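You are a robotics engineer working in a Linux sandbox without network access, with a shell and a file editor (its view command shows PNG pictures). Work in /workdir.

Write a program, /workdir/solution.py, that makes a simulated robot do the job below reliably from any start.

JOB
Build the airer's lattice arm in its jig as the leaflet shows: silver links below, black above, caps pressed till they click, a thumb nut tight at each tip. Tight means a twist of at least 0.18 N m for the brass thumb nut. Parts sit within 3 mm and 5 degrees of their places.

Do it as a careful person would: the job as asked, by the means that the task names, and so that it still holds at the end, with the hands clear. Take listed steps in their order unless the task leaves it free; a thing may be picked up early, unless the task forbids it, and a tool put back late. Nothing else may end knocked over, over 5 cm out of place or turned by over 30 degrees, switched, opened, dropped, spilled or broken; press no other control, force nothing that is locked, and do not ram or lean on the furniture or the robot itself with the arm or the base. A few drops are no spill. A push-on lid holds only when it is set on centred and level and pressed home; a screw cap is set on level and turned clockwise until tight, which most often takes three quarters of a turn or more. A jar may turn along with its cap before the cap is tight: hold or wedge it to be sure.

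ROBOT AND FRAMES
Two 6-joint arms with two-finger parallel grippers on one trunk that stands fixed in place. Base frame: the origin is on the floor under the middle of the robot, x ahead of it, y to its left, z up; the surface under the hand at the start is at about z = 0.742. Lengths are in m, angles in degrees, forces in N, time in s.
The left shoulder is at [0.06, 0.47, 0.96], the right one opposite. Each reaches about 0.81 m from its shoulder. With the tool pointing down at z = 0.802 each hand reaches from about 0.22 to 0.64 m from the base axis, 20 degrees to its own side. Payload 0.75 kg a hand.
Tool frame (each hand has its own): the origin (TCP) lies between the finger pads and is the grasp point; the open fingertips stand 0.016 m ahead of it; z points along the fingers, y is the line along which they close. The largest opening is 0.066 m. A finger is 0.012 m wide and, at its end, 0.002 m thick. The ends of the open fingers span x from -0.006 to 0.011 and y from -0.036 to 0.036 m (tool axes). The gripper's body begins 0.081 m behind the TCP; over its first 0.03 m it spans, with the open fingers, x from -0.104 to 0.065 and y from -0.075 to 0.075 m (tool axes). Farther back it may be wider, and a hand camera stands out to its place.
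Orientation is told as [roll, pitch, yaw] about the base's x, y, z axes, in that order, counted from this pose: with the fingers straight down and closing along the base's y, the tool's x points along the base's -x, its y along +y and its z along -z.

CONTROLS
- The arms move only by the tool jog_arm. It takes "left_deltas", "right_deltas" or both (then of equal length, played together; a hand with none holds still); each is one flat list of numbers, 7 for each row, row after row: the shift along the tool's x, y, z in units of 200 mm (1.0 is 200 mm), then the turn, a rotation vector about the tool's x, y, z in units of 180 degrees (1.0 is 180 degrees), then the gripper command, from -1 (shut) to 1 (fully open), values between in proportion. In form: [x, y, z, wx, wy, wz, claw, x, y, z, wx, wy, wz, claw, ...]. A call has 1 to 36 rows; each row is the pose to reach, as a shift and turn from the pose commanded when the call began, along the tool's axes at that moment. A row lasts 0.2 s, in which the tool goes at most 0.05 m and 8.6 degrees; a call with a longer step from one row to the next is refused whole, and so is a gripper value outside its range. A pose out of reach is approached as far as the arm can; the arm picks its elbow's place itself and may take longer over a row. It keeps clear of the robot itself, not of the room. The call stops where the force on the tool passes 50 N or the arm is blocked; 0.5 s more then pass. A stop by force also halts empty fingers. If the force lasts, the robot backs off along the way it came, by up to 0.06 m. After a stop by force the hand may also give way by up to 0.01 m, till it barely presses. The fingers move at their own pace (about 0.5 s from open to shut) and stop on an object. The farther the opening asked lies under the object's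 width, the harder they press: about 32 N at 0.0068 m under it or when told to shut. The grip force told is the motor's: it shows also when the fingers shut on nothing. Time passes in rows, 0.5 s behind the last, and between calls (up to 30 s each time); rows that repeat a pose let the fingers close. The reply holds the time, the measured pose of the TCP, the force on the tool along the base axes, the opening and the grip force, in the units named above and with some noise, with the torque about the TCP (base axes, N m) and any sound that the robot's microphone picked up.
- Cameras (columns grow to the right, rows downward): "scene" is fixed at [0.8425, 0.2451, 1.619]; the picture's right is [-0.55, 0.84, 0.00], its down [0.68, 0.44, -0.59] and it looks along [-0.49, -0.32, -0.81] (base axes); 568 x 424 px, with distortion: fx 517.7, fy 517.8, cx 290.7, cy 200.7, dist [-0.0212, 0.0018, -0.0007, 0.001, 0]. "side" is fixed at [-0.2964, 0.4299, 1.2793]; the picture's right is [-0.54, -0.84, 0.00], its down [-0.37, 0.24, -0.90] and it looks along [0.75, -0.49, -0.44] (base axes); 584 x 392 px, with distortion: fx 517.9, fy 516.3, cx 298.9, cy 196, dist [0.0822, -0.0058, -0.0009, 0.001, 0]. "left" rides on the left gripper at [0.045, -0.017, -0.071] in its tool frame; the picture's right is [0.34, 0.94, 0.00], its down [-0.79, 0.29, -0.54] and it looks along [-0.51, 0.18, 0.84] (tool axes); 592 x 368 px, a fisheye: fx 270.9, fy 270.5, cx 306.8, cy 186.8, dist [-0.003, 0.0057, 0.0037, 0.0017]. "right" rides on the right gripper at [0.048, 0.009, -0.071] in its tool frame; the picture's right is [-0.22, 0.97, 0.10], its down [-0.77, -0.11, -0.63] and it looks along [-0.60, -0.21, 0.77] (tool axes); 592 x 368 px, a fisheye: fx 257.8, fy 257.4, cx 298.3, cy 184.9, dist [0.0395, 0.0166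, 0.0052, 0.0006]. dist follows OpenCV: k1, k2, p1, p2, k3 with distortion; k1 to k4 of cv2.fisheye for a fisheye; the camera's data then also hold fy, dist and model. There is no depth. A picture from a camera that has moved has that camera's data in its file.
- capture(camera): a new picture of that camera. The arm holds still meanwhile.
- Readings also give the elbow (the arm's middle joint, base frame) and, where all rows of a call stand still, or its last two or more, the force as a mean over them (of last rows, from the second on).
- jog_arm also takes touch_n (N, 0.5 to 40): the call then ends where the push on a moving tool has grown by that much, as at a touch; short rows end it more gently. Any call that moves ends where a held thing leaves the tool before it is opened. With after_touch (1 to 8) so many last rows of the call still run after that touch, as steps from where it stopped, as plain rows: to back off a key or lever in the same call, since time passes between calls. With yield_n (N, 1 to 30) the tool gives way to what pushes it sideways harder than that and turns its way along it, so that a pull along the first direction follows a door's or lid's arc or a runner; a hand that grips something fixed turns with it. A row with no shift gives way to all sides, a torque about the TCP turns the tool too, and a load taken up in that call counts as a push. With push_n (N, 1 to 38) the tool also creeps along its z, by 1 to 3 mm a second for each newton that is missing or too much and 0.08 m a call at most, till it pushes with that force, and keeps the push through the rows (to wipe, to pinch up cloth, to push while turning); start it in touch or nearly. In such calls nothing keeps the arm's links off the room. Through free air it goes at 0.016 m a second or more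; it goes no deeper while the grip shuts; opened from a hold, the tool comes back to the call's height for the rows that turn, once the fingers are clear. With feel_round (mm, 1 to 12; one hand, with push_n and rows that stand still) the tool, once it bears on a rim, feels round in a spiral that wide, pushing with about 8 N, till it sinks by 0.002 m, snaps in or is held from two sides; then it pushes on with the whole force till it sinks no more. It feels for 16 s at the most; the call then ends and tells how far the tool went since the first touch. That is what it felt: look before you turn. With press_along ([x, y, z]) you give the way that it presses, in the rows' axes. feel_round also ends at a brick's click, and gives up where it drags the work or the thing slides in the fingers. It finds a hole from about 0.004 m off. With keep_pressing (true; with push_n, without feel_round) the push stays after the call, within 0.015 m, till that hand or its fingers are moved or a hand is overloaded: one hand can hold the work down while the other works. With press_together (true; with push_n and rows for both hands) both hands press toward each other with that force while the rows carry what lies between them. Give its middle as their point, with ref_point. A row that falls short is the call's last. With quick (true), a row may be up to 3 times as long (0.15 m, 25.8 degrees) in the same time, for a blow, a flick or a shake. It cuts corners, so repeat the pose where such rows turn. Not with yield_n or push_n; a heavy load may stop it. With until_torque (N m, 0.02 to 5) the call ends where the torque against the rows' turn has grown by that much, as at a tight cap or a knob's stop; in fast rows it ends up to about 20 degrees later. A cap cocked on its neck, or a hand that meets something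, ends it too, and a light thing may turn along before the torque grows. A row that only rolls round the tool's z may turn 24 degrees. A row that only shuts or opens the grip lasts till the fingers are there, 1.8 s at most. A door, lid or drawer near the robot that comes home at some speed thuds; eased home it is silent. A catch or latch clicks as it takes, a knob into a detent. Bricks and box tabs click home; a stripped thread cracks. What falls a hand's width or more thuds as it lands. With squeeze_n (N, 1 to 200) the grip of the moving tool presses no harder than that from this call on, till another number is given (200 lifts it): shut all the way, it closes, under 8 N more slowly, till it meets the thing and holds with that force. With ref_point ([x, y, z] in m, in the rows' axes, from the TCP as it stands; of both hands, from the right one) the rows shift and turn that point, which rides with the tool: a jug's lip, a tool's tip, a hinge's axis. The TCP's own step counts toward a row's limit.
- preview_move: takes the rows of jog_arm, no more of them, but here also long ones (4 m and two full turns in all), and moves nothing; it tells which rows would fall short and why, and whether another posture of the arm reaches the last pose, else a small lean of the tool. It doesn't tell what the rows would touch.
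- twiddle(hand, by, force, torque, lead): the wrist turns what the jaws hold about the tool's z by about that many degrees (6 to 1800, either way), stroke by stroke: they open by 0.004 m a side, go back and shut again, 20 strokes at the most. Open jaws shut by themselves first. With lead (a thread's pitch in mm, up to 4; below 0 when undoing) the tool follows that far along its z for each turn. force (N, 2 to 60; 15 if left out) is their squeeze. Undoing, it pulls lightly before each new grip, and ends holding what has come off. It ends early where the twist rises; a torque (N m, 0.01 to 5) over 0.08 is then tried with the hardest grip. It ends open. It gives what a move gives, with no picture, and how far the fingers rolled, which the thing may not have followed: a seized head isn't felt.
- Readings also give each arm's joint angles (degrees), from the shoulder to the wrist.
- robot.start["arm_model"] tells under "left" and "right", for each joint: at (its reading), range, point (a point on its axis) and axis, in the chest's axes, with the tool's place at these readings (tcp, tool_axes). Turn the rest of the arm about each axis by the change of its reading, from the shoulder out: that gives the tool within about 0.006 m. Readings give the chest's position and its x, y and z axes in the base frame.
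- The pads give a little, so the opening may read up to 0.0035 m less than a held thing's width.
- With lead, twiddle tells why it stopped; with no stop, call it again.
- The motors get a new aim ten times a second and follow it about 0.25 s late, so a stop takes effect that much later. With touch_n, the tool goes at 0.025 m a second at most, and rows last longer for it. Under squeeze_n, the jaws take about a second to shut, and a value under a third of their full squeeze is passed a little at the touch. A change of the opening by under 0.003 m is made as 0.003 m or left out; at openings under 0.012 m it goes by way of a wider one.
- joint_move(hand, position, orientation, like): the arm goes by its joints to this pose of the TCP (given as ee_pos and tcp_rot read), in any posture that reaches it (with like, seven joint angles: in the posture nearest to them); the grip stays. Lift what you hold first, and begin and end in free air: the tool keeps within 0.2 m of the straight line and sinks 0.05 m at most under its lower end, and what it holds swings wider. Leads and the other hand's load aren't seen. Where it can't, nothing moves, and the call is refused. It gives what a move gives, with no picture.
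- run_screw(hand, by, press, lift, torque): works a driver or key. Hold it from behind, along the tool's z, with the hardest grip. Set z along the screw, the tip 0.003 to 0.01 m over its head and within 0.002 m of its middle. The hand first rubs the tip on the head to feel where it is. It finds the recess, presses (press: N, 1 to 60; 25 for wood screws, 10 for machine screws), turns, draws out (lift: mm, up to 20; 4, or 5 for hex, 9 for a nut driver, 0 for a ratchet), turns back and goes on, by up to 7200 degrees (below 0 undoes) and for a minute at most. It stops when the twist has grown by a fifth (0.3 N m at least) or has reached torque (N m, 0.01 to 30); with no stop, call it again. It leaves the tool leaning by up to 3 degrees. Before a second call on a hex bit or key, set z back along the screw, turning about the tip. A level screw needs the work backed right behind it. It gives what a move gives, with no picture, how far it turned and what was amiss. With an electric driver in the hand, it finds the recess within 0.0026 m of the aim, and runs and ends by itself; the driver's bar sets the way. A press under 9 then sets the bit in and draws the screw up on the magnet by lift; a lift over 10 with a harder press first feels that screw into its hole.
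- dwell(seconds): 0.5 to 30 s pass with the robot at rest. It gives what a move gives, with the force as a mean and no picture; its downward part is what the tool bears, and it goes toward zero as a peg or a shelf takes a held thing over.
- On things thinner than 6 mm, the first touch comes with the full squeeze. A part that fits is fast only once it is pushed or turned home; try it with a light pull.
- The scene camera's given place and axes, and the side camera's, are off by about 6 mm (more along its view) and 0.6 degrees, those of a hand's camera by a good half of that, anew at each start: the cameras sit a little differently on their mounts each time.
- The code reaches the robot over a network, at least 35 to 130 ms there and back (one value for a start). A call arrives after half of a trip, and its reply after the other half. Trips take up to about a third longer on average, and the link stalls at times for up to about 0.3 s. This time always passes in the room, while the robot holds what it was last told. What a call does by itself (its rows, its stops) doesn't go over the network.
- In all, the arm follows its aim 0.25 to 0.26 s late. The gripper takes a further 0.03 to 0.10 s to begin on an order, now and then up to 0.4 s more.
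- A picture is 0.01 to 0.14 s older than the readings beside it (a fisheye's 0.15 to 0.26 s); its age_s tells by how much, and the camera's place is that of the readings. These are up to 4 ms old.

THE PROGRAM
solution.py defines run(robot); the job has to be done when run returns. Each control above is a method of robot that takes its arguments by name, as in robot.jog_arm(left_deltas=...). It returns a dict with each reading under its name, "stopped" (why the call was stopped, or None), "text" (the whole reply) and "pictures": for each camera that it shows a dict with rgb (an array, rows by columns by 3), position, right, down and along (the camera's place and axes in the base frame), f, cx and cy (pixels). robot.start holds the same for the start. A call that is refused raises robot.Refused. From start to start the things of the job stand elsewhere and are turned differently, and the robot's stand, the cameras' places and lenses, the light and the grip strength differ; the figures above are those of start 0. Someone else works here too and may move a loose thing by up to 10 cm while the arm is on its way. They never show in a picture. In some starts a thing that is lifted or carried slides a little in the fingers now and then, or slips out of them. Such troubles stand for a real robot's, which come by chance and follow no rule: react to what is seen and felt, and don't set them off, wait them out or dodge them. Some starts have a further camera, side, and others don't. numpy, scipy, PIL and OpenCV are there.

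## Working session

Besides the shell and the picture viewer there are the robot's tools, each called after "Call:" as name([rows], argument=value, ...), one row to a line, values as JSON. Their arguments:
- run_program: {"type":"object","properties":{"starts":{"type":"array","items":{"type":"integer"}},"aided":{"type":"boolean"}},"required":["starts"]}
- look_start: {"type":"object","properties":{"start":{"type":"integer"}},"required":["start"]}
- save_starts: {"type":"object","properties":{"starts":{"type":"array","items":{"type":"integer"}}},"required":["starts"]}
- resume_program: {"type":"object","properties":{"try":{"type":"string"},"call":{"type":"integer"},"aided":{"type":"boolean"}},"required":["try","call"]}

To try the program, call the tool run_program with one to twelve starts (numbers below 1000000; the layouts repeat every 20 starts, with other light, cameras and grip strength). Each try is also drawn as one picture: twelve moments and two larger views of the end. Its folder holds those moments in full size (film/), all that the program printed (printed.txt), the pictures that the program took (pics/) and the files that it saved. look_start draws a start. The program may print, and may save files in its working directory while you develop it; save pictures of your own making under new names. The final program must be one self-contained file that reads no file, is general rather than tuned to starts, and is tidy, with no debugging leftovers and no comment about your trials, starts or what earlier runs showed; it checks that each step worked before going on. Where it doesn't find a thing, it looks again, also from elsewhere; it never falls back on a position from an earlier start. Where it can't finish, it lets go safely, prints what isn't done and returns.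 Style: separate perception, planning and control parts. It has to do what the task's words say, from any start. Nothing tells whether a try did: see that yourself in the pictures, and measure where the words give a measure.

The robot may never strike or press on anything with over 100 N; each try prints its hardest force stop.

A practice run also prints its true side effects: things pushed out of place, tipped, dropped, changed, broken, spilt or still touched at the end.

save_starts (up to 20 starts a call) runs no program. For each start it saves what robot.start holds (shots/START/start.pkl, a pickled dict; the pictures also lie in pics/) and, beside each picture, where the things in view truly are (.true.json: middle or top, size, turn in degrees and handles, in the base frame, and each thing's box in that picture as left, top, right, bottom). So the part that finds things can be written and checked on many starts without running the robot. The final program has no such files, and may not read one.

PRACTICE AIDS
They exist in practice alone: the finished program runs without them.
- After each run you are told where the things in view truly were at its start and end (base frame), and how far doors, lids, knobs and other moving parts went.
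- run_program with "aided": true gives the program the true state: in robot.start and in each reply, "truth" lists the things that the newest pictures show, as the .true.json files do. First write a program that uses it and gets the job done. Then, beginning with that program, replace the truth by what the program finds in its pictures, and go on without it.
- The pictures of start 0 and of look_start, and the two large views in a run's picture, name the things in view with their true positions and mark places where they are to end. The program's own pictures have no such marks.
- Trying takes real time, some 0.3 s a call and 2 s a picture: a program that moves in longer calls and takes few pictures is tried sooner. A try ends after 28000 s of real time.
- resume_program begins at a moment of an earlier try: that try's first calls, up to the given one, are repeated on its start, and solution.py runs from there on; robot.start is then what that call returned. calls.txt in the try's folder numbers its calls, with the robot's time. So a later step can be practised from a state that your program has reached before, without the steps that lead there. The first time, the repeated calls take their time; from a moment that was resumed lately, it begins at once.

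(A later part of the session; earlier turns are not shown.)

```bash
cd /workdir && ls && wc -l src/*.py && cat src/00_head.py src/30_plan.py
```

```text
calib.pkl
dev.py
e1.py
e10.py
e11.py
e12.py
e2.py
e3.py
e4.py
e5.py
e6.py
e7.py
e8.py
e9.py
ed.py
explib.py
fric.pkl
lg.sh
mk.sh
mont.py
pics
rec.py
runs
shots
solution.py
src
src_v1
src_v2
src_v3
start0
sv
t1.py
t10.py
t11.py
t12.py
t13.py
t14.py
t15.py
t16.py
t17.py
t18.py
t19.py
t2.py
t20.py
t21.py
t22.py
t23.py
t24.py
t25.py
t26.py
t27.py
t28.py
t29.py
t3.py
t30.py
t31.py
t32.py
t33.py
t34.py
t35.py
t36.py
t37.py
t38.py
t39.py
t4.py
t40.py
t5.py
t6.py
t7.py
t8.py
t9.py
up.py
v
   141 src/00_head.py
    45 src/10_edges.py
   400 src/12_shapes.py
   153 src/20_vision.py
   267 src/22_calib.py
   293 src/24_things.py
   284 src/30_plan.py
   306 src/40_control.py
   312 src/50_job.py
  2201 total
"""Builds the airer's lattice arm in its jig with two hands.

The leaflet's order is kept: long and short silver links, long and short black
links, eight caps, two thumb nuts.  Every grasp and every fit is guided by the
camera of the hand that does it, since the arms' own readings are too coarse.

Parts of this file: geometry, shapes of the things, perception, planning,
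control, and the job itself.  Lengths are in metres and angles in radians.
"""
import contextlib
import copy
import itertools
import time
from collections import Counter, namedtuple

import cv2
import numpy as np
from scipy.spatial.transform import Rotation

MM = 0.001
DEG = np.pi / 180
UP = np.array([0.0, 0.0, 1.0])
SIDES = ("left", "right")


class Failed(Exception):
    """A step did not work; the text says why."""


# =============================================================================
# Geometry
# =============================================================================

def rot_y(angle):
    c, s = np.cos(angle), np.sin(angle)
    return np.array([[c, 0, s], [0, 1, 0], [-s, 0, c]])


def rot_z(angle):
    c, s = np.cos(angle), np.sin(angle)
    return np.array([[c, -s, 0], [s, c, 0], [0, 0, 1]])


def rot(vector):
    return cv2.Rodrigues(np.array(vector, float))[0]


def rotvec(matrix):
    return Rotation.from_matrix(matrix).as_rotvec()


def norm(vectors):
    return np.linalg.norm(vectors, axis=-1)


def unit(vectors):
    return vectors / np.maximum(norm(vectors), 1e-12)[..., None]


def wrap(angle, period=2 * np.pi):
    return (angle + period / 2) % period - period / 2


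def ramp(value, zero, one):
    return np.clip((value - zero) / (one - zero), 0, 1)


def grid(*axes):
    """All combinations of the values on the axes, one a row."""
    return np.stack(np.meshgrid(*axes, indexing="ij"), -1).reshape(-1, len(axes))


def segment_distance(points, a, b):
    """Distance of points from the segments a-b; the arguments broadcast."""
    span = b - a
    along = np.sum((points - a) * span, -1) / np.maximum(np.sum(span * span, -1), 1e-12)
    return norm(points - a - np.clip(along, 0, 1)[..., None] * span)


class Pose:
    """A rigid motion: position p and axes R."""

    def __init__(self, p=(0, 0, 0), R=None):
        self.p = np.array(p, float)
        self.R = np.eye(3) if R is None else R

    def __matmul__(self, other):
        return Pose(self.p + self.R @ other.p, self.R @ other.R)

    def __call__(self, points):
        return np.asarray(points, float) @ self.R.T + self.p

    def inverse(self):
        return Pose(-self.R.T @ self.p, self.R.T)

    def shifted(self, shift):
        return Pose(self.p + shift, self.R)

    def raised(self, height):
        return self.shifted(height * UP)

    def nudged(self, step):
        """Shifted by step[:3] and turned by step[3:6], both in the outer frame."""
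        return Pose(self.p + step[:3], rot(step[3:6]) @ self.R)

    def step_to(self, other):
        return np.r_[other.p - self.p, rotvec(other.R @ self.R.T)]

    @property
    def yaw(self):
        return np.arctan2(self.R[1, 0], self.R[0, 0])

    @property
    def tilt(self):
        return np.arccos(np.clip(self.R[2, 2], -1, 1))


def spread(sideways, height, tilt, yaw):
    """A tolerance or a doubt about a pose, from millimetres and degrees."""
    return np.r_[np.array([sideways, sideways, height]) * MM, np.array([tilt, tilt, yaw]) * DEG]


def seek(score, points, pivot, covariance):
    """The shift and turn about the pivot that give the points the best score, in three ever finer stages."""
    draws, root = np.random.default_rng(0), np.linalg.cholesky(covariance)
    best = np.zeros((1, 6))
    for stage, count in enumerate((5000, 1200, 1200)):
        steps = np.resize(best, (count, 6)) + draws.normal(size=(count, 6)) @ root.T * 1.2 / 3.5 ** stage
        turns = Rotation.from_rotvec(steps[:, 3:]).as_matrix().transpose(0, 2, 1)
        best = steps[np.argsort(-score((points - pivot) @ turns + pivot + steps[:, None, :3], stage))[:8]]
    return best[0]


def jacobian(function, x, steps):
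    """The function's value at x and its derivatives, one a column."""
    value = function(x)
    columns = [(function(x + step * axis) - value) / step
               for step, axis in zip(steps, np.eye(len(x)))]
    return value, np.stack(columns, -1)


# =============================================================================
# Planning
# =============================================================================

CRUISE = 52 * MM

# The leaflet's steps: each thing and the crossings that it is to sit on.
Step = namedtuple("Step", "shape crossings")
LEAFLET = [*map(Step, [LONG_SILVER, LONG_SILVER, SHORT_SILVER, SHORT_SILVER], SILVER_SEATS),
           *map(Step, [LONG_BLACK, LONG_BLACK, SHORT_BLACK, SHORT_BLACK], BLACK_SEATS),
           *(Step(CAP, (pivot,)) for pivot in sorted(PIVOTS, key=lambda pivot: (-pivot[1], -pivot[0]))),
           *(Step(NUT, (tip,)) for tip in TIPS)]


def pointing(position, heading, lean):
    """The tool with its fingers down, their tips leaning toward the heading and its camera behind."""
    return Pose(position, rot_z(heading) @ rot_y(np.pi - lean))


def mirrored(side, x, y, z, heading, lean):
    """A pose that is given for the left hand, with angles in degrees, for either hand."""
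    sign = 1 if side == "left" else -1
    return pointing((x, sign * y, z), sign * heading * DEG, lean * DEG)


def pinch(point, heading, lean, depth):
    """The tool with the point between its pads and its fingertips' lowest corner depth below that."""
    behind = (depth - (Fingers.FRONT - Fingers.PAD[0]) * abs(np.sin(lean))) / np.cos(lean)
    return pointing(point, heading, lean) @ Pose((-Fingers.PAD[0], 0, behind - Fingers.END))


def above(tool, way=UP):
    """The tool drawn up till its fingertips clear all that is on the bench."""
    return tool.shifted(way * max(0, CRUISE - tool(Fingers.END * UP)[2]) / way[2])


def off_ground(tool, opening, board):
    """The tool raised as far as its fingertips would be in the ground."""
    tips = tool(Fingers.outline(opening))
    return tool.raised(max(0, np.max(board.level(tips) - tips[:, 2])))


def seat(step, bench):
    """The thing as it is to sit in the arm, on the joints of the links that are there already."""
    shape, scale, places = step.shape, bench.board.jig.scale, []
    for crossing in step.crossings:
        below = [joint for link in bench.fitted.values() for joint in link.joints
                 if norm((joint - node(crossing) * scale)[:2]) < 5 * MM]
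        places.append(np.mean(below or [node(crossing) * scale], 0)[:2])
    height = JIG.seat
    if not isinstance(shape, SilverLink):
        height += SilverLink.washer_top + (0 if shape.is_link else BlackLink.height)
    yaw = np.arctan2(*(places[-1] - places[0])[::-1])
    return Thing(shape, Pose(np.r_[np.mean(places, 0), height * scale], rot_z(yaw)), scale)


class Obstacles:
    """All that stands on the bench, for telling how much room there is."""

    def __init__(self, board, things):
        self.board = board
        solids = board.rails + [solid for thing in [board.jig, *things] for solid in thing.solids()]
        self.a, self.b, self.radius, self.high = (np.array([getattr(solid, name) for solid in solids])
                                                  for name in ("a", "b", "radius", "high"))

    def room(self, points):
        """The least distance of the points from any solid."""
        beside = segment_distance(points[:, None, :2], self.a, self.b) - self.radius
        return np.maximum(beside, points[:, None, 2] - self.high).min()

    def entry(self, goal):
        """How far above a goal a thing has to be lined up with it."""
        under = goal.distance((self.a + self.b) / 2) < 0
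        return np.max(self.high[under] - goal.bottom, initial=4 * MM)


# A hand takes a thing and sets it down.  The grip is the tool's pose in the
# thing's frame; start and goal are the thing before and after.
Move = namedtuple("Move", "cost side grip thing start goal")
NO_MOVE = Move(np.inf, None, None, None, None, None)


def cheapest(moves):
    return sorted((move for move in moves if move.cost < np.inf), key=lambda move: move.cost)


class Planner:
    """Chooses things, hands and grips."""

    LEANS = np.arange(0, 36, 5) * DEG
    SWINGS = np.arange(-30, 41, 10) * DEG
    FAIR_COST = 9
    PLATFORM_EDGE = np.array([0.175, np.inf, 0.835])

    def __init__(self, calibration):
        self.calibration = calibration
        self.setbacks = []

    @staticmethod
    def opening(thing):
        return thing.width + 10 * MM

    def strain(self, side, tool):
        """How awkward a pose is for an arm; infinite if it can't work there.

        Nearness to the robot's own platform counts, and so do setbacks that the hand has had in much the same pose.
        """
        joints = self.calibration.joints(side, tool.raised(0.03))
        _, _, elbow, twist, pitch, roll = abs(joints) / DEG
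        if elbow < 36 or twist > 100 or not 15 < pitch < 105 or roll > 165:
            return np.inf
        hand = self.calibration.arms[side].pose(joints).raised(-0.03)(Fingers.ENVELOPE)
        room = (hand - self.PLATFORM_EDGE).max(1).min()
        if room < 0:
            return np.inf
        setbacks = sum(other == side and norm((pose.p - tool.p)[:2]) < 0.025 and np.sum(pose.R * tool.R) > 2.93
                       for other, pose in self.setbacks)
        return 1.5 * setbacks + np.sum(np.square(
            [max(0, 65 - elbow) / 15, roll / 130, twist / 60, max(0, 18 * MM - room) / (5 * MM)]))

    def lookout(self, point, side):
        """The hand and pose for a look at all that is near a point."""
        poses = [(hand, pointing(np.r_[point[:2], 0.15], heading, -10 * DEG) @ Pose((0.02, 0, 0)))
                 for hand in SIDES for heading in np.arange(-120, 121, 30) * DEG]
        poses += [(hand, mirrored(hand, -0.08, abs(point[1]), 0.16, 0, 0)) for hand in SIDES]
        return min(poses, key=lambda pose: min(99, self.strain(*pose)) + (pose[0] != side)
                   + 40 * norm((pose[1].p - point)[:2]))

    def viewpoint(self, thing, side, taken):
        """The hand and pose for a close look at a thing: first from above, then from other sides."""
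        point, distance = thing.middle, 0.085 if thing.shape.is_link else 0.06
        options = []
        for hand, heading, lean in itertools.product(SIDES, np.arange(0, 360, 20) * DEG, self.LEANS[::2]):
            tool = pointing(point, heading, lean) @ Pose((-0.008, 0, -distance))
            tool = above(tool, -tool.R[:, 2])
            ray = unit(point - tool(self.calibration.mounts[hand].p))
            gain = min((min(0.8, norm(ray - unit(point - view.camera.p))) for view in taken), default=-norm(ray + UP))
            end_on = abs(ray @ thing.pose.R[:, 0]) * thing.shape.is_link
            options.append((self.strain(hand, tool) + (hand != side) - 8 * gain + 5 * end_on, hand, tool))
        cost, hand, tool = min(options, key=lambda option: option[0])
        return (hand, tool) if cost < np.inf else None

    def grips(self, side, thing):
        """The ways to take a thing, as a cost and the tool's pose in the thing's frame."""
        shape, scale = thing.shape, thing.scale
        middle = shape.height * scale / 2
        if shape is NUT:
            return [(0, pinch(middle * UP, 0, 0, middle - 3.5 * MM))]
        if shape is CAP:
            return [((lean / (15 * DEG)) ** 2, pinch(middle * UP, 0, lean, middle - 2.5 * MM))
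                    for lean in (*self.LEANS, -10 * DEG, -20 * DEG)]
        grips, end = [], shape.joints[-1, 0] * scale
        for inset, heading, lean in grid(np.arange(15, 61, 5) * MM, [0, np.pi][:1 + shape.has_stud], self.LEANS):
            point = ((inset * scale - end) * np.cos(heading), 0, middle)
            grip = pinch(point, heading, lean, middle + 3 * MM + 3 * MM * np.sin(lean))
            near_end = grip.inverse()([(-(end + 11 * MM) * np.cos(heading), 0, middle)])
            cost = (lean / (20 * DEG)) ** 2 + ((inset - 37 * MM) / (15 * MM)) ** 2
            grips.append((cost + 4 * (not self.calibration.in_sight(side, near_end)), grip))
        return grips

    def crowding(self, tool, thing, obstacles):
        """A cost for the want of room for a hand at a thing.  At a link, the ground may lift the hand a little."""
        fingers, body = tool(Fingers.outline(self.opening(thing))), tool(Fingers.BODY) - 10 * MM * UP
        points = np.r_[fingers, body]
        over_ground = np.min(points[:, 2] - obstacles.board.level(points, 2.5 * MM)) + 6.5 * MM * thing.shape.is_link
        room = min(obstacles.room(points), 3 * over_ground + 3 * MM)
        return (max(0, 4 * MM - room) / (1.5 * MM)) ** 2

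    def stance(self, side, grip, options, obstacles):
        """The best of several poses of a thing for a hand to hold it in, and its cost."""
        best = np.inf, None
        strains = [self.strain(side, option.pose @ grip) for option in options]
        for index in np.argsort(strains):
            if strains[index] >= best[0]:
                break
            cost = strains[index] + self.crowding(options[index].pose @ grip, options[index], obstacles)
            if cost < best[0]:
                best = cost, options[index]
        return best

    def holds(self, thing, obstacles):
        """All the ways in which a hand can hold a thing where it is, the best first."""
        moves, alikes = [], thing.alikes()
        for side in SIDES:
            for cost, grip in self.grips(side, thing):
                more, start = self.stance(side, grip, alikes, obstacles)
                moves.append(Move(cost + more, side, grip, thing, start, start))
        return cheapest(moves)

    def transfer(self, holds, goals, obstacles):
        """The best move with one of the holds to one of the goals."""
        best = NO_MOVE
        for hold in holds:
            if hold.cost < best.cost:
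                more, goal = self.stance(hold.side, hold.grip, goals, obstacles)
                if hold.cost + more < best.cost:
                    best = hold._replace(cost=hold.cost + more, goal=goal)
        return best

    def free_spots(self, thing, obstacles, count):
        """Level places with room for the thing where both arms reach well, the best first."""
        board, base = obstacles.board, self.calibration.base()
        yaws = np.arange(0, 360, 15) * DEG if thing.shape.is_link else [0]
        spots = grid(np.arange(board.near, 0.03, 0.008), np.arange(-0.2, 0.2, 0.012), yaws)
        rim = thing.shape.body.rim(GREY, 6 * MM).points * thing.scale
        rims = np.array([Pose((x, y, board.top), rot_z(yaw))(rim) for x, y, yaw in spots])
        from_jig = board.beyond_jig(rims)
        from_step = np.minimum(-board.beyond(rims).max(1) / 2, np.maximum(from_jig.min(1), -from_jig.max(1)))
        level = from_step > (3 if thing.shape.is_link else 12) * MM
        spots, rims = spots[level], rims[level]
        room = np.array([obstacles.room(points) for points in rims])
        reach = np.max([norm(spots[:, :2] - base(arm.shoulder)[:2]) for arm in self.calibration.arms.values()], 0)
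        crowding = (np.maximum(0, 14 * MM - room) / (4 * MM)) ** 2
        rank = crowding + np.maximum(0, reach - 0.56) / 0.03 + np.random.default_rng(0).random(len(spots))
        for index in [index for index in np.argsort(rank) if room[index] > 3 * MM][:count]:
            x, y, yaw = spots[index]
            height = board.level(spots[index]) - thing.shape.foot * thing.scale
            yield crowding[index], thing.at(Pose((x, y, height), rot_z(yaw)))

    def relay(self, holds, goal, obstacles):
        """The best move to a free spot from which a hand can take the thing on to the goal."""
        onward, best = self.holds(goal, obstacles)[:40], NO_MOVE
        for cost, spot in self.free_spots(goal, obstacles, 80):
            cost += self.transfer(onward, spot.alikes(), obstacles).cost
            if cost < best.cost:
                first = self.transfer(holds[:40], spot.alikes(), obstacles)
                if cost + first.cost < best.cost:
                    best = first._replace(cost=cost + first.cost)
        return best

    def swings(self, thing, obstacles):
        """Holds across a toppled cap or nut, each with a swing of the hand that turns it toward upright.

        A thing that stands on its head can only be brought onto its side in one go.
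        """
        on_head = thing.pose.tilt > 135 * DEG
        headings = np.arctan2(*thing.pose.R[1::-1, 2]) + np.arange(0, 360, 30 if on_head else 180) * DEG
        for side, heading, lean in itertools.product(SIDES, headings, self.SWINGS):
            tool = pointing(thing.middle, heading, lean) @ Pose(-Fingers.PAD)
            grip = thing.pose.inverse() @ tool
            cost = self.stance(side, grip, [thing], obstacles)[0] + (lean / (40 * DEG)) ** 2
            for last in self.SWINGS:
                turned = thing.turned(pointing(UP, 0, last).R @ tool.R.T)
                left = turned.pose.tilt - on_head * np.pi / 2
                yield Move(cost + (left / (10 * DEG)) ** 2 + (last / (40 * DEG)) ** 2, side, grip, thing, thing, turned)

    def righting(self, thing, obstacles):
        """The best move that sets a toppled cap or nut down nearer to upright."""
        best = NO_MOVE
        swings = cheapest(self.swings(thing, obstacles))[:16]
        for (cost, spot), swing in itertools.product(self.free_spots(thing, obstacles, 24), swings):
            if cost + swing.cost < best.cost:
                shift = np.r_[(spot.middle - swing.goal.middle)[:2], spot.bottom - swing.goal.bottom]
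                goal = swing.goal.at(swing.goal.pose.shifted(shift))
                may_roll = goal.pose.tilt > 45 * DEG
                goals = [goal.turned(rot_z(heading * DEG)) for heading in range(0, 360, 180 if may_roll else 20)]
                move = self.transfer([swing._replace(cost=cost + swing.cost)], goals, obstacles)
                best = min(best, move, key=lambda move: move.cost)
        return best

    def next_move(self, goal, bench):
        """The best move toward having a loose thing at the goal.

        Toppled caps and nuts are righted first, and caps are used from left to right.
        """
        things = sorted((thing for thing in bench.loose if thing.shape is goal.shape), key=lambda t: -t.middle[1])
        choices = []
        for rank, thing in enumerate([thing for thing in things if thing.sits_in(goal)] or things):
            obstacles = Obstacles(bench.board, bench.others(thing))
            if thing.shape.is_link or thing.pose.tilt < 20 * DEG:
                extra = 1.5 * rank * (not goal.shape.is_link) + 20 * bench.is_buried(thing)
                choices.append(([hold._replace(cost=hold.cost + extra) for hold in self.holds(thing, obstacles)],
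                                obstacles))
            elif (move := self.righting(thing, obstacles)).cost < np.inf:
                return move
        moves = cheapest(self.transfer(holds, goal.alikes(), obstacles) for holds, obstacles in choices)
        if not moves or moves[0].cost > self.FAIR_COST:
            relays = [self.relay(holds, goal, obstacles) for holds, obstacles in choices[:2]]
            moves = cheapest(moves + [relay._replace(cost=relay.cost + 5) for relay in relays])
        if not moves:
            raise Failed(f"no {goal.shape.name} was found within reach")
        return moves[0]
```

```bash
cd /workdir && cat src/40_control.py
```

```text
# =============================================================================
# Control
# =============================================================================

class Interrupted(Failed):
    """A call ended before its last row."""


class Microphone:
    """Counts the caps that are heard to snap on, less those that pop off again."""

    def __init__(self):
        self.clicks = 0

    def listen(self, reply):
        sounds = " ".join(line for line in reply["text"].splitlines() if line.startswith("heard"))
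        self.clicks += sounds.count("snap") - sounds.count("pop")
        return reply


class Friction:
    """How far a joint's command has to lie from where the joint is to come to rest."""

    FORWARD = np.array([0.13, -0.25, 0.05, 0.16, 0.2, 0.18]) * DEG
    BACKWARD = np.array([-0.13, -2.6, -0.75, -0.16, -0.2, -0.18]) * DEG
    SCATTER = np.array([0.07, 0.07, 0.17, 0.14, 0.16, 0.2]) * DEG

    def __init__(self, arm):
        self.arm = arm
        self.forward, self.backward = self.FORWARD.copy(), self.BACKWARD.copy()
        self.drift = np.zeros(6)

    def lead(self, q, ways):
        """The lead at posture q for joints that go forward (1) or backward (-1), or stay (0)."""
        _, points, axes = self.arm.frames(q)
        upper, fore, tool = np.cross([unit(points[2] - points[1]), axes[3], axes[5]], -UP)
        sag = -DEG * np.array([0, (1.2 * upper + 0.8 * fore + 0.16 * tool) @ axes[1] - 1.6,
                               (1.2 * fore + 0.24 * tool) @ axes[2] - 1.08,
                               0.55 * tool @ axes[3], 0.45 * tool @ axes[4], 0])
        resting = np.maximum((self.forward + self.backward) / 2, self.forward - 0.6 * DEG)
        return sag + self.drift + np.select([ways > 0, ways < 0], [self.forward, self.backward], resting)

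    def learn(self, before, after, aim, ways):
        """Takes in how the joints came to rest after a free move, also those that moved unasked."""
        ways = np.where((ways == 0) & (abs(after - before) > 0.15 * DEG), np.sign(after - before), ways)
        surplus = np.clip(aim - after - self.lead(after, ways), -0.5 * DEG, 0.5 * DEG)
        moved = (after - before) * ways > 0.06 * DEG
        surplus *= moved | (surplus * ways > 0)
        self.drift = 0.9 * self.drift + 0.25 * surplus
        self.forward += 0.1 * surplus * (ways > 0) + 0.01 * (self.FORWARD - self.forward)
        self.backward += 0.1 * surplus * (ways < 0) + 0.01 * (self.BACKWARD - self.backward)


class Hand:
    """Moves one hand to true poses, making up for the joints' friction and sag."""

    STIFFNESS = np.array([43, 265, 227, 78, 37, 10.4])

    def __init__(self, robot, side, calibration, microphone):
        self.robot, self.side, self.calibration, self.microphone = robot, side, calibration, microphone
        self.arm = calibration.arms[side]
        self.friction = Friction(self.arm)
        self.claw = 1.0
        self.trim = Pose()
        self._read(robot.start)
        self.aim, self.aim_known = self.joints, False

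    @property
    def pose(self):
        return self.trim @ self.calibration.tool(self.side, self.joints)

    def seen_at(self, pose):
        """Corrects the hand's pose, for moves nearby, by what its camera showed."""
        self.trim = pose @ self.calibration.tool(self.side, self.joints).inverse()

    def _posture(self, pose):
        return self.calibration.joints(self.side, self.trim.inverse() @ pose)

    def _rates(self, focus):
        return jacobian(lambda turns: (self.pose @ Pose(focus)).step_to(
            self.trim @ self.calibration.tool(self.side, self.joints + turns) @ Pose(focus)), np.zeros(6), [1e-5] * 6)[1]

    def _read(self, reply):
        self.joints = self.arm.read_joints(reply)
        self.opening = reply[self.side + "_gripper_width"]
        self.force = np.array(reply[self.side + "_force"])  # dbg
        self.twist = reply[self.side + "_moment"][2]
        self.microphone.listen(reply)

    def _lose_aim(self):
        self.aim, self.aim_known = self.joints + self.friction.lead(self.joints, np.zeros(6)), False

    def _regain_aim(self):
        """Makes the commanded pose known again by an absolute move on the spot."""
        if self.aim_known:
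            return
        pose = self.arm.pose(self.aim)
        angles = Rotation.from_matrix(pose.R @ rot_y(np.pi)).as_euler("xyz", degrees=True)
        try:
            reply = self.robot.joint_move(hand=self.side, position=pose.p.tolist(), orientation=angles.tolist())
        except self.robot.Refused:
            return
        self._read(reply)
        self.aim_known = not reply["stopped"]

    def _play(self, aims, rest=0):
        """Commands these joint angles one after the other, then rests for some rows."""
        rows, last = [], self.aim
        for aim in aims:
            step = self.arm.pose(last).step_to(self.arm.pose(aim))
            row_turn = (22 if np.array_equal(aim[:5], last[:5]) else 8) * DEG
            count = int(max(norm(step[:3]) / 0.045, max(norm(step[3:]), *abs(aim - last)) / row_turn)) + 1
            rows += list(np.linspace(last, aim, count + 1)[1:])
            last = aim
        rows += [last] * rest
        for first in range(0, len(rows), 36):
            start, deltas = self.arm.pose(self.aim).inverse(), []
            for aim in rows[first:first + 36]:
                step = start @ self.arm.pose(aim)
                deltas += np.round(np.r_[step.p / 0.2, rotvec(step.R) / np.pi, self.claw], 8).tolist()
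            reply = self.robot.jog_arm(**{self.side + "_deltas": deltas})
            self._read(reply)
            self.aim = aim
            if reply["stopped"] or "out of reach" in reply["text"]:
                self._lose_aim()
                raise Interrupted(f"the {self.side} hand was stopped: {reply['stopped'] or 'out of reach'}")

    def _follow(self, path, rest):
        """Takes the joints along a path of postures."""
        aims, last, ways = [], self.joints, np.zeros(6)
        turned_at = self.joints
        for q in path:
            new = np.where(abs(q - last) > 0.03 * DEG, np.sign(q - last), ways)
            turned_at = np.where(new != ways, last, turned_at)
            if not aims:
                aims.append(last + self.friction.lead(last, new))
            aims.append(q + self.friction.lead(q, new))
            last, ways = q, new
        self._play(aims, rest)
        self.friction.learn(turned_at, self.joints, self.aim, ways * (abs(last - turned_at) > 0.5 * DEG))

    def travel(self, goal):
        """Goes through free air to a pose, turning about the vertical the way that the wrist allows."""
        self._regain_aim()
        self.trim = Pose()
        start, turns = self.pose, self._posture(goal) - self.joints
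        by_joints = turns[0] - turns[5]
        yaw = by_joints + wrap(Pose(R=goal.R @ start.R.T).yaw - by_joints)
        tilt = rotvec(rot_z(-yaw) @ goal.R @ start.R.T)
        count = int(max(norm(goal.p - start.p) / 0.025, np.hypot(yaw, norm(tilt)) / (5 * DEG))) + 2
        shares = (1 - np.cos(np.linspace(0, np.pi, count + 1)[1:])) / 2
        self._follow([self._posture(Pose(start.p + share * (goal.p - start.p),
                                         rot_z(share * yaw) @ rot(share * tilt) @ start.R))
                      for share in shares], rest=2)
        self._regain_aim()

    def glide(self, goal, focus=(0, 0, 0), pace=0.008, turn_pace=4 * DEG, rest=1):
        """Moves to a pose so that the focus, a point of the tool, goes in a straight line."""
        start, end = self.pose @ Pose(focus), goal @ Pose(focus)
        step = start.step_to(end)
        count = int(max(norm(step[:3]) / pace, norm(step[3:]) / turn_pace)) + 1
        poses = (start.nudged(step * k / count) @ Pose(focus).inverse() for k in range(1, count + 1))
        self._follow([self._posture(pose) for pose in poses], rest)

    def miss(self, goal, focus):
        """The shift of the focus and the turn that are left to a goal."""
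        return (self.pose @ Pose(focus)).step_to(goal @ Pose(focus))

    def nudge(self, miss, focus, tolerance, free=True):
        """One small move, by those joints that make up most of the miss for the least scatter."""
        rates = self._rates(focus) / tolerance[:, None]
        wanted = miss / tolerance
        best, turns = np.inf, None
        for chosen in grid(*[[0, 1]] * 6)[1:]:
            part = rates * chosen
            trial = np.linalg.solve(part.T @ part + np.eye(6) / (4 * DEG) ** 2, part.T @ wanted)
            left = abs(part @ trial - wanted)
            cost = np.sum(left ** 2 + 10 * np.maximum(0, left - 0.7) ** 2) + np.sum((part * Friction.SCATTER) ** 2)
            if cost < best:
                best, turns = cost, trial
        before, ways = self.joints, np.sign(turns)
        self._play([before + turns + self.friction.lead(before, ways)])
        if free:
            self.friction.learn(before, self.joints, self.aim, ways)

    def settle(self, goal, focus, tolerance, tries=16):
        """Nudges until the miss is within the tolerance, which widens slowly; tells if it got there."""
        for attempt in range(tries):
            miss = self.miss(goal, focus)
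            share = miss / tolerance
            dbg('  settle',miss[:3]*1e3,miss[3:]/DEG)
            if max(norm(share[:2]), abs(share[2:]).max()) < 1 + 0.6 * attempt / tries:
                return True
            self.nudge(miss, focus, tolerance)
        return False

    def sink(self, goal, focus, tolerance, stride=2.5 * MM):
        """Goes down toward a goal in short steps until something bears the hand; tells the height left."""
        stalls, miss = 0, self.miss(goal, focus)
        while stalls < 3 and miss[2] < 1.5 * MM:
            before = miss[2]
            miss[2] = -stride * (1 + 0.7 * stalls)
            self.nudge(miss, focus, tolerance, free=False)
            miss = self.miss(goal, focus)
            dbg('  sink',miss[:3]*1e3,miss[3:]/DEG,self.force)
            stalls = stalls + 1 if miss[2] - before < 0.5 * MM else 0
        return -miss[2]

    def _bearing(self, q, force):
        """The command with which the hand, at posture q, presses down with a force."""
        torques = -self.arm.rates(q, Fingers.END * UP)[2]
        ways = np.sign(torques) * (abs(torques) > 0.03)
        return q + self.friction.lead(q, ways) + force * torques / self.STIFFNESS

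    def press(self, pose, force):
        """Presses down at the pose's place and the hand's present height."""
        self._play([self._bearing(self._posture(pose.raised(self.pose.p[2] - pose.p[2])), force)])

    def unwind(self):
        """Rolls the wrist anticlockwise, as far as it goes."""
        self._play([np.r_[self.aim[:5], -160 * DEG]])

    def wind(self, centre, lead, stride, torque):
        """Screws clockwise about an upright axis, as far as the wrist goes; tells if the torque was reached."""
        start, focus, angle, twists = self.pose, self.pose.inverse()(centre), 0, [0, 0, 0]
        while self.joints[5] < 145 * DEG and angle < 2 * np.pi:
            angle += min(stride, 162 * DEG - self.joints[5]) if twists[-1] < 0.45 * torque else 5 * DEG
            screwed = Pose(centre, rot_z(-angle)).raised(-lead * angle / (2 * np.pi))
            self.glide(screwed @ start.shifted(-centre), focus, turn_pace=7.2 * DEG, rest=0)
            twists.append(self.twist)
            dbg('  wind', round(angle / DEG), self.twist, round((self.aim - self.joints)[5] / DEG, 2), self.force, round(self.opening * 1e3, 1))
            if self.twist > torque or min(twists[-4:]) > 0.75 * torque:
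                return True
        return False

    def open_to(self, opening):
        self.claw = float(np.clip(2 * opening / HandCamera.FULL_OPENING - 1, -1, 1))
        self._play([self.aim], rest=2)

    def holds(self, thing):
        return self.claw == -1 and -5 * MM < self.opening - thing.width < 1.5 * MM


class Rig:
    """Both hands and their cameras.  One hand at a time is over the bench."""

    BENCH_LEVEL = 0.757
    PICTURE_AGE = 0.26

    def __init__(self, robot):
        self.robot, self.microphone, self.side = robot, Microphone(), None
        self.calibration = Calibration({side: ArmModel(side, robot.start) for side in SIDES})
        self.hands = {side: Hand(robot, side, self.calibration, self.microphone) for side in SIDES}
        self.cameras = {side: HandCamera(side, robot.start, self.calibration) for side in SIDES}

    @property
    def hand(self):
        return self.hands[self.side]

    def _capture(self, camera):
        """A picture from after the last move had ended."""
        time.sleep(self.PICTURE_AGE)
        return self.microphone.listen(self.robot.capture(camera=camera))["pictures"][camera]

    def _park(self, side):
        self.hands[side].travel(self.calibration.base() @ mirrored(side, 0.3, 0.36, 0.93, -20, 0))

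    def get_bearings(self):
        """Finds the jig roughly with the fixed cameras, once the hands are out of their way."""
        first = {side: (self.robot.start["pictures"][side], hand.joints, hand.opening)
                 for side, hand in self.hands.items()}
        for side in SIDES:
            self._park(side)
        cameras = [camera for camera in ("scene", "side") if camera in self.robot.start["pictures"]]
        for names in (cameras, cameras + list(SIDES)):
            pictures = [Picture(self._capture(name)) for name in names]
            rough = find_jig([View(picture, picture.told) for picture in pictures], self.BENCH_LEVEL)
            if rough:
                break
        else:
            raise Failed("the jig was not found")
        self.calibration.rough_jig = rough
        for side in SIDES:
            self.cameras[side].view(*first[side], things=())

    def use(self, side):
        """Parks the hand that is over the bench, unless it is this one."""
        if self.side not in (None, side):
            self._park(self.side)
        self.side = side

    def look(self, things=(), held=None):
        """A view from where the hand is."""
        view = self.cameras[self.side].view(self._capture(self.side), self.hand.joints, self.hand.opening, things, held)
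        self.hand.seen_at(view.tool)
        keep(self, view, things, held)  # dbg
        return view

    def look_from(self, side, tool, things=()):
        """A view from a pose, or from as near to it as the hand gets."""
        self.use(side)
        with contextlib.suppress(Interrupted):
            self.hand.travel(tool)
        return self.look(things)
```

```bash
cd /workdir && cat src/50_job.py
```

```text
# =============================================================================
# The job
# =============================================================================

class Scout:
    """Takes the cameras round to find the things."""

    OVER_JIG = [(-0.01, 0.05, 0.12, -45, 22), (0, 0.12, 0.09, -90, 15), (0, 0.15, 0.08, 45, 0)]
    OVER_KIT = [(-0.13, 0.07, 0.17, 0, -6), (-0.03, 0.28, 0.18, 0, -16), (-0.04, 0.34, 0.14, -90, 0)]
    ROUND = grid([-0.16, 0], [-0.36, -0.22, -0.07, 0.07, 0.22, 0.36], [0])

    def __init__(self, rig, planner):
        self.rig, self.planner, self.bench = rig, planner, None

    def survey(self):
        """Calibrates both hands over the jig, and finds the board and the kit."""
        left, right = ([self.rig.look_from(side, mirrored(side, *pose))
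                        for pose in self.OVER_JIG + self.OVER_KIT][len(self.OVER_JIG):] for side in SIDES)
        overviews = left[:2] + right[:2]
        self.bench = Bench(Board(overviews, self.rig.calibration.jig))
        for shape in Bench.KIT:
            for views in (left[1:], right[1:]) if shape.is_link else (overviews, right[:2] + left[:2]):
                self.bench.note_level_things(shape, views)
            self._follow_leads(shape, overviews, [])
        return self.bench

    def _follow_leads(self, shape, views, tried):
        """Has a close look at the likeliest places in the views while things of this shape are missing."""
        count = self.bench.missing(shape)
        leads = [lead for view in views for lead in itertools.islice(self.bench.leads(shape, view), 2 * count)]
        for score, lead in sorted(leads, key=lambda lead: -lead[0]):
            known = [other for other in self.bench.things + tried if other.shape is shape]
            if self.bench.missing(shape) and all(norm((lead.middle - other.middle)[:2]) > 0.01 for other in known):
                dbg('follow', shape.name, ps(lead.pose), round(score, 2))
                tried.append(lead)
                self.inspect(lead)

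    def inspect(self, guess):
        """Looks closely at a place, and notes the thing if it lies there."""
        views = []
        for _ in range(2 if guess.shape.is_link else 3):
            viewpoint = self.planner.viewpoint(guess, self.rig.side, views)
            if not viewpoint:
                return
            views.append(self.rig.look_from(*viewpoint, self.bench.things))
            if len(views) == 1:
                leads = itertools.islice(self.bench.leads(guess.shape, views[0]), 8)
                guess = min((lead for _, lead in leads if guess.distance(lead.middle) < 0.02), default=None,
                            key=lambda lead: norm(lead.middle - guess.middle))
                if not guess:
                    return
        self.bench.identify(guess, views)

    def search(self, near):
        """Looks round a point, and then farther and farther from it, until nothing is missing."""
        tried = []
        for point in [near, *sorted(self.ROUND, key=lambda point: norm(point - near))]:
            view = self.rig.look_from(*self.planner.lookout(point, self.rig.side), self.bench.things)
            self.bench.review(view)
            for shape in Bench.KIT:
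                self._follow_leads(shape, [view], tried)
            if not any(map(self.bench.missing, Bench.KIT)):
                return

    def seated_link(self, goal):
        """The link as two views show it in its seat, or None if it doesn't sit there."""
        things = self.bench.things + [goal]
        views = [self.rig.look(things)]
        views.append(self.rig.look_from(*self.planner.viewpoint(goal, self.rig.side, views), things))
        return self.bench.seated(goal, views)


class Fitter:
    """Takes a thing, brings it to its place and fixes it there."""

    CLICK_FORCES = range(2, 43, 4)
    TIGHT = 0.32
    FEELERS = np.array([0, 0, 1.2, -1.2]) * MM

    def __init__(self, rig, planner, bench):
        self.rig, self.planner, self.bench = rig, planner, bench
        self.held = self.origin = None

    def _confirm(self, thing):
        if not self.bench.confirm(thing, self.rig.look(self.bench.things)):
            raise Failed(f"the {thing.shape.name} does not lie as it was seen")

    def take(self, move):
        """Shuts the fingers on the thing, with a look from above and another from close by."""
        self.rig.use(move.side)
        hand, thing, opening = self.rig.hand, move.thing, Planner.opening(move.thing)
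        thing.pose = move.start.pose

        def tool():
            return off_ground(thing.pose @ move.grip, opening, self.bench.board)

        hand.travel(above(tool() @ Pose((0.015 * thing.shape.is_link, 0, 0))))
        self._confirm(thing)
        hand.open_to(opening)
        hand.glide(tool().raised(16 * MM))
        hand.settle(tool().raised(16 * MM), Fingers.PAD, spread(1.2, 3, 1.5, 1.5))
        self._confirm(thing)
        self.bench.forget(thing)
        hand.glide(tool().raised(3 * MM), pace=4 * MM)
        hand.settle(tool(), Fingers.PAD, spread(0.6, 0.5, 1, 1))
        if norm(hand.miss(tool(), Fingers.PAD)[:3]) > 2.5 * MM:
            raise Failed(f"the fingers did not get round the {thing.shape.name}")
        before = hand.pose
        hand.open_to(0)
        dbg('shut', round(hand.opening * 1e3, 1), round(thing.width * 1e3, 1), hand.miss(tool(), Fingers.PAD)[:3] * 1e3)
        if not hand.holds(thing):
            raise Failed(f"the fingers missed the {thing.shape.name}")
        self.held = pinched(thing, before.raised(min(0, hand.pose.p[2] - before.p[2])))

    def _track(self, just_taken=False):
        """Checks that the thing is still in the fingers, and sees how it sits there."""
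        if not self.rig.hand.holds(self.held):
            raise Failed(f"the {self.held.shape.name} slipped out of the fingers")
        self.held = in_hand(self.held, self.rig.look(self.bench.things, self.held), just_taken)

    def _tool_at(self, goal):
        return goal.pose @ self.held.pose.inverse()

    def bring(self, goal, snug):
        """Lifts the held thing and lowers it at the goal.

        A snug goal has pins or sockets to meet.  If they are missed, the hand feels to and fro along the
        line of its camera's sight, in which the thing's place is least sure.
        """
        hand = self.rig.hand
        self.origin = hand.pose
        hand.glide(self.origin.raised(12 * MM), pace=4 * MM)
        self._track(just_taken=True)
        hand.glide(above(self.origin))
        hand.travel(above(self._tool_at(goal)))
        entry = Obstacles(self.bench.board, self.bench.things).entry(goal)
        tolerance = spread(0.4, 1, 0.8, 0.35) if goal.shape.is_link else spread(0.35, 1, 1.5, 10)
        tolerance = tolerance * (1 if snug else 3)
        for feeler in self.FEELERS:
            hand.glide(self._tool_at(goal).raised(entry + 7 * MM), self.held.pose.p)
            self._track()
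            tool, focus = self._tool_at(goal), self.held.pose.p
            tool = tool.shifted(feeler * rot_z(tool.yaw)[:, 0])
            hand.settle(tool.raised(entry + 4.5 * MM), focus, 2 * tolerance)
            hand.settle(tool.raised(entry + 2.5 * MM), focus, tolerance)
            left = hand.sink(tool, focus, tolerance)
            dbg('left', round(left * 1e3, 1), 'entry', round(entry * 1e3, 1))
            if left < goal.shape.slack or not snug:
                self.origin = None
                return
        raise Failed(f"the {goal.shape.name} did not go down in its place")

    def click(self, clicks_before):
        """Presses the held cap harder and harder until it snaps on."""
        hand, microphone = self.rig.hand, self.rig.microphone
        pose = hand.pose
        for force in self.CLICK_FORCES:
            if microphone.clicks > clicks_before:
                break
            hand.press(pose, force)
            dbg('  press', force, hand.miss(pose, Fingers.PAD)[:3] * 1e3, hand.force)

    def tighten(self, goal):
        """Runs the held nut down its stud, stroke by stroke; tells if it got tight on the link."""
        hand = self.rig.hand
        grip = self.planner.grips(hand.side, goal)[0][1]
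        hand.press(hand.pose, 0)
        centre = hand.pose(self.held.pose.p)
        self.held = goal.at(grip.inverse())
        for _ in range(14):
            hand.open_to(0.05)
            hand.unwind()
            guess = goal.at(Pose(np.r_[goal.pose.p[:2], centre[2]]))
            sighting = Sighting(guess, [self.rig.look(self.bench.things + [guess])], (), spread(0.5, 3, 0.5, 1))
            dbg('NUT', ps(sighting.thing.pose), ps(goal.pose), sighting.count, round(sighting.share, 2))
            if sighting.share < 0.4:
                return False
            centre = sighting.thing.pose.p
            hand.settle(Pose(centre, rot_z((hand.pose @ self.held.pose).yaw)) @ grip, self.held.pose.p,
                        spread(0.5, 0.7, 1, 5))
            hand.open_to(0)
            if not hand.holds(goal):
                return False
            nearly_down = centre[2] - goal.pose.p[2] < 3.6 * MM
            if hand.wind(centre, NUT.lead, (14 if nearly_down else 80) * DEG, self.TIGHT) and nearly_down:
                return True
        return False

    def release(self):
        """Opens the fingers and draws them up; gives the thing that they held, as it was left."""
        hand = self.rig.hand
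        tool, held, self.held, self.origin = hand.pose, self.held, None, None
        if held:
            hand.press(tool, 2 * (held.shape is CAP))
        hand.open_to(Planner.opening(held) if held else hand.opening + 6 * MM)
        hand.glide(tool.raised(20 * MM), pace=5 * MM)
        hand.claw = 1.0
        hand.glide(above(tool.raised(22 * MM)), rest=2)
        self.rig.calibration.loosen(0.5 * MM)
        return held and Thing(held.shape, tool @ held.pose, held.scale)

    def let_go(self):
        """Frees the hand after a trouble; a thing that it carries goes back where it came from."""
        hand, origin, self.origin = self.rig.hand, self.origin, None
        if origin and hand.holds(self.held):
            hand.glide(above(hand.pose))
            hand.travel(above(origin))
            hand.glide(origin.raised(10 * MM))
            hand.sink(origin, Fingers.PAD, spread(1, 1, 2, 2))
        self.release()


class Job:
    """Follows the leaflet step by step."""

    ATTEMPTS = 12

    def __init__(self, robot):
        self.troubles = Failed, robot.Refused
        self.rig = Rig(robot)
        self.planner = Planner(self.rig.calibration)
        self.scout = Scout(self.rig, self.planner)
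        self.bench = self.fitter = None

    @property
    def open_steps(self):
        return [step for step in LEAFLET if not self.bench or step not in self.bench.fitted]

    def build(self):
        """Tries each step until it is done; after a trouble it frees the hand and looks where things are now."""
        self.rig.get_bearings()
        self.bench = self.scout.survey()
        self.fitter = Fitter(self.rig, self.planner, self.bench)
        self.go_on()  # dbg
    def go_on(self):  # dbg
        attempts, trouble = Counter(), None
        while self.open_steps:
            step = self.open_steps[0]
            attempts[step] or snapshot(self)  # dbg
            attempts[step] += 1
            if attempts[step] > self.ATTEMPTS:
                raise Failed(trouble or f"no {step.shape.name} could be brought to its place")
            try:
                if trouble:
                    self.fitter.let_go()
                if trouble or self.bench.missing(step.shape):
                    self.scout.search(self.rig.hand.pose.p)
                trouble = None
                self._advance(self.open_steps[0])
            except self.troubles as error:
                dbg('!!! TROUBLE', error)
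                trouble = error
                self.planner.setbacks.append((self.rig.side, self.rig.hand.pose))

    def _advance(self, step):
        """Makes the next move of a step: into the arm, or to a spot from where that is easier."""
        goal = seat(step, self.bench)
        move = self.planner.next_move(goal, self.bench)
        final = move.goal.sits_in(goal)
        dbg('=== PLAN', goal.shape.name, move.side, round(move.cost, 1), 'lean', round(180 - move.grip.tilt / DEG), move.grip.p * 1e3, final, ps(move.start.pose), ps(move.goal.pose))
        self.fitter.take(move)
        clicks = self.rig.microphone.clicks
        if not move.start.sits_in(goal):
            self.fitter.bring(move.goal, snug=final)
        if final:
            self.bench.fitted[step] = self._fix(move.goal, clicks)
            self.planner.setbacks.clear()
        else:
            self.scout.inspect(self.fitter.release())

    def _fix(self, goal, clicks_before):
        """Finishes the fitting of the held thing, lets go of it and checks it."""
        if goal.shape.is_link:
            self.fitter.release()
            link = self.scout.seated_link(goal)
            if not link:
                raise Failed(f"the {goal.shape.name} does not sit in its place")
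            return link
        if goal.shape is CAP:
            self.fitter.click(clicks_before)
            cap = self.fitter.release()
            if self.rig.microphone.clicks <= clicks_before:
                self.bench.loose.append(cap)
                raise Failed("a cap did not click")
        else:
            tight = self.fitter.tighten(goal)
            self.fitter.release()
            if not tight:
                raise Failed("a thumb nut did not get tight")
        return goal

    def withdraw(self):
        if self.fitter:
            self.fitter.let_go()
        self.rig.use(None)

    def report(self):
        left = Counter(step.shape for step in self.open_steps)
        left[CAP] = max(left[CAP], len(PIVOTS) - self.rig.microphone.clicks)
        if +left:
            return "Not fitted: " + ", ".join(f"{count} x {shape.name}" for shape, count in (+left).items()) + "."
        return "The lattice arm is built: 8 links seated, 8 caps clicked, 2 thumb nuts tight."


def run(robot):
    job = Job(robot)
    for part in (job.build, job.withdraw):
        try:
            part()
        except job.troubles as trouble:
            print(f"Stopped: {trouble}.")
    print(job.report())
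```

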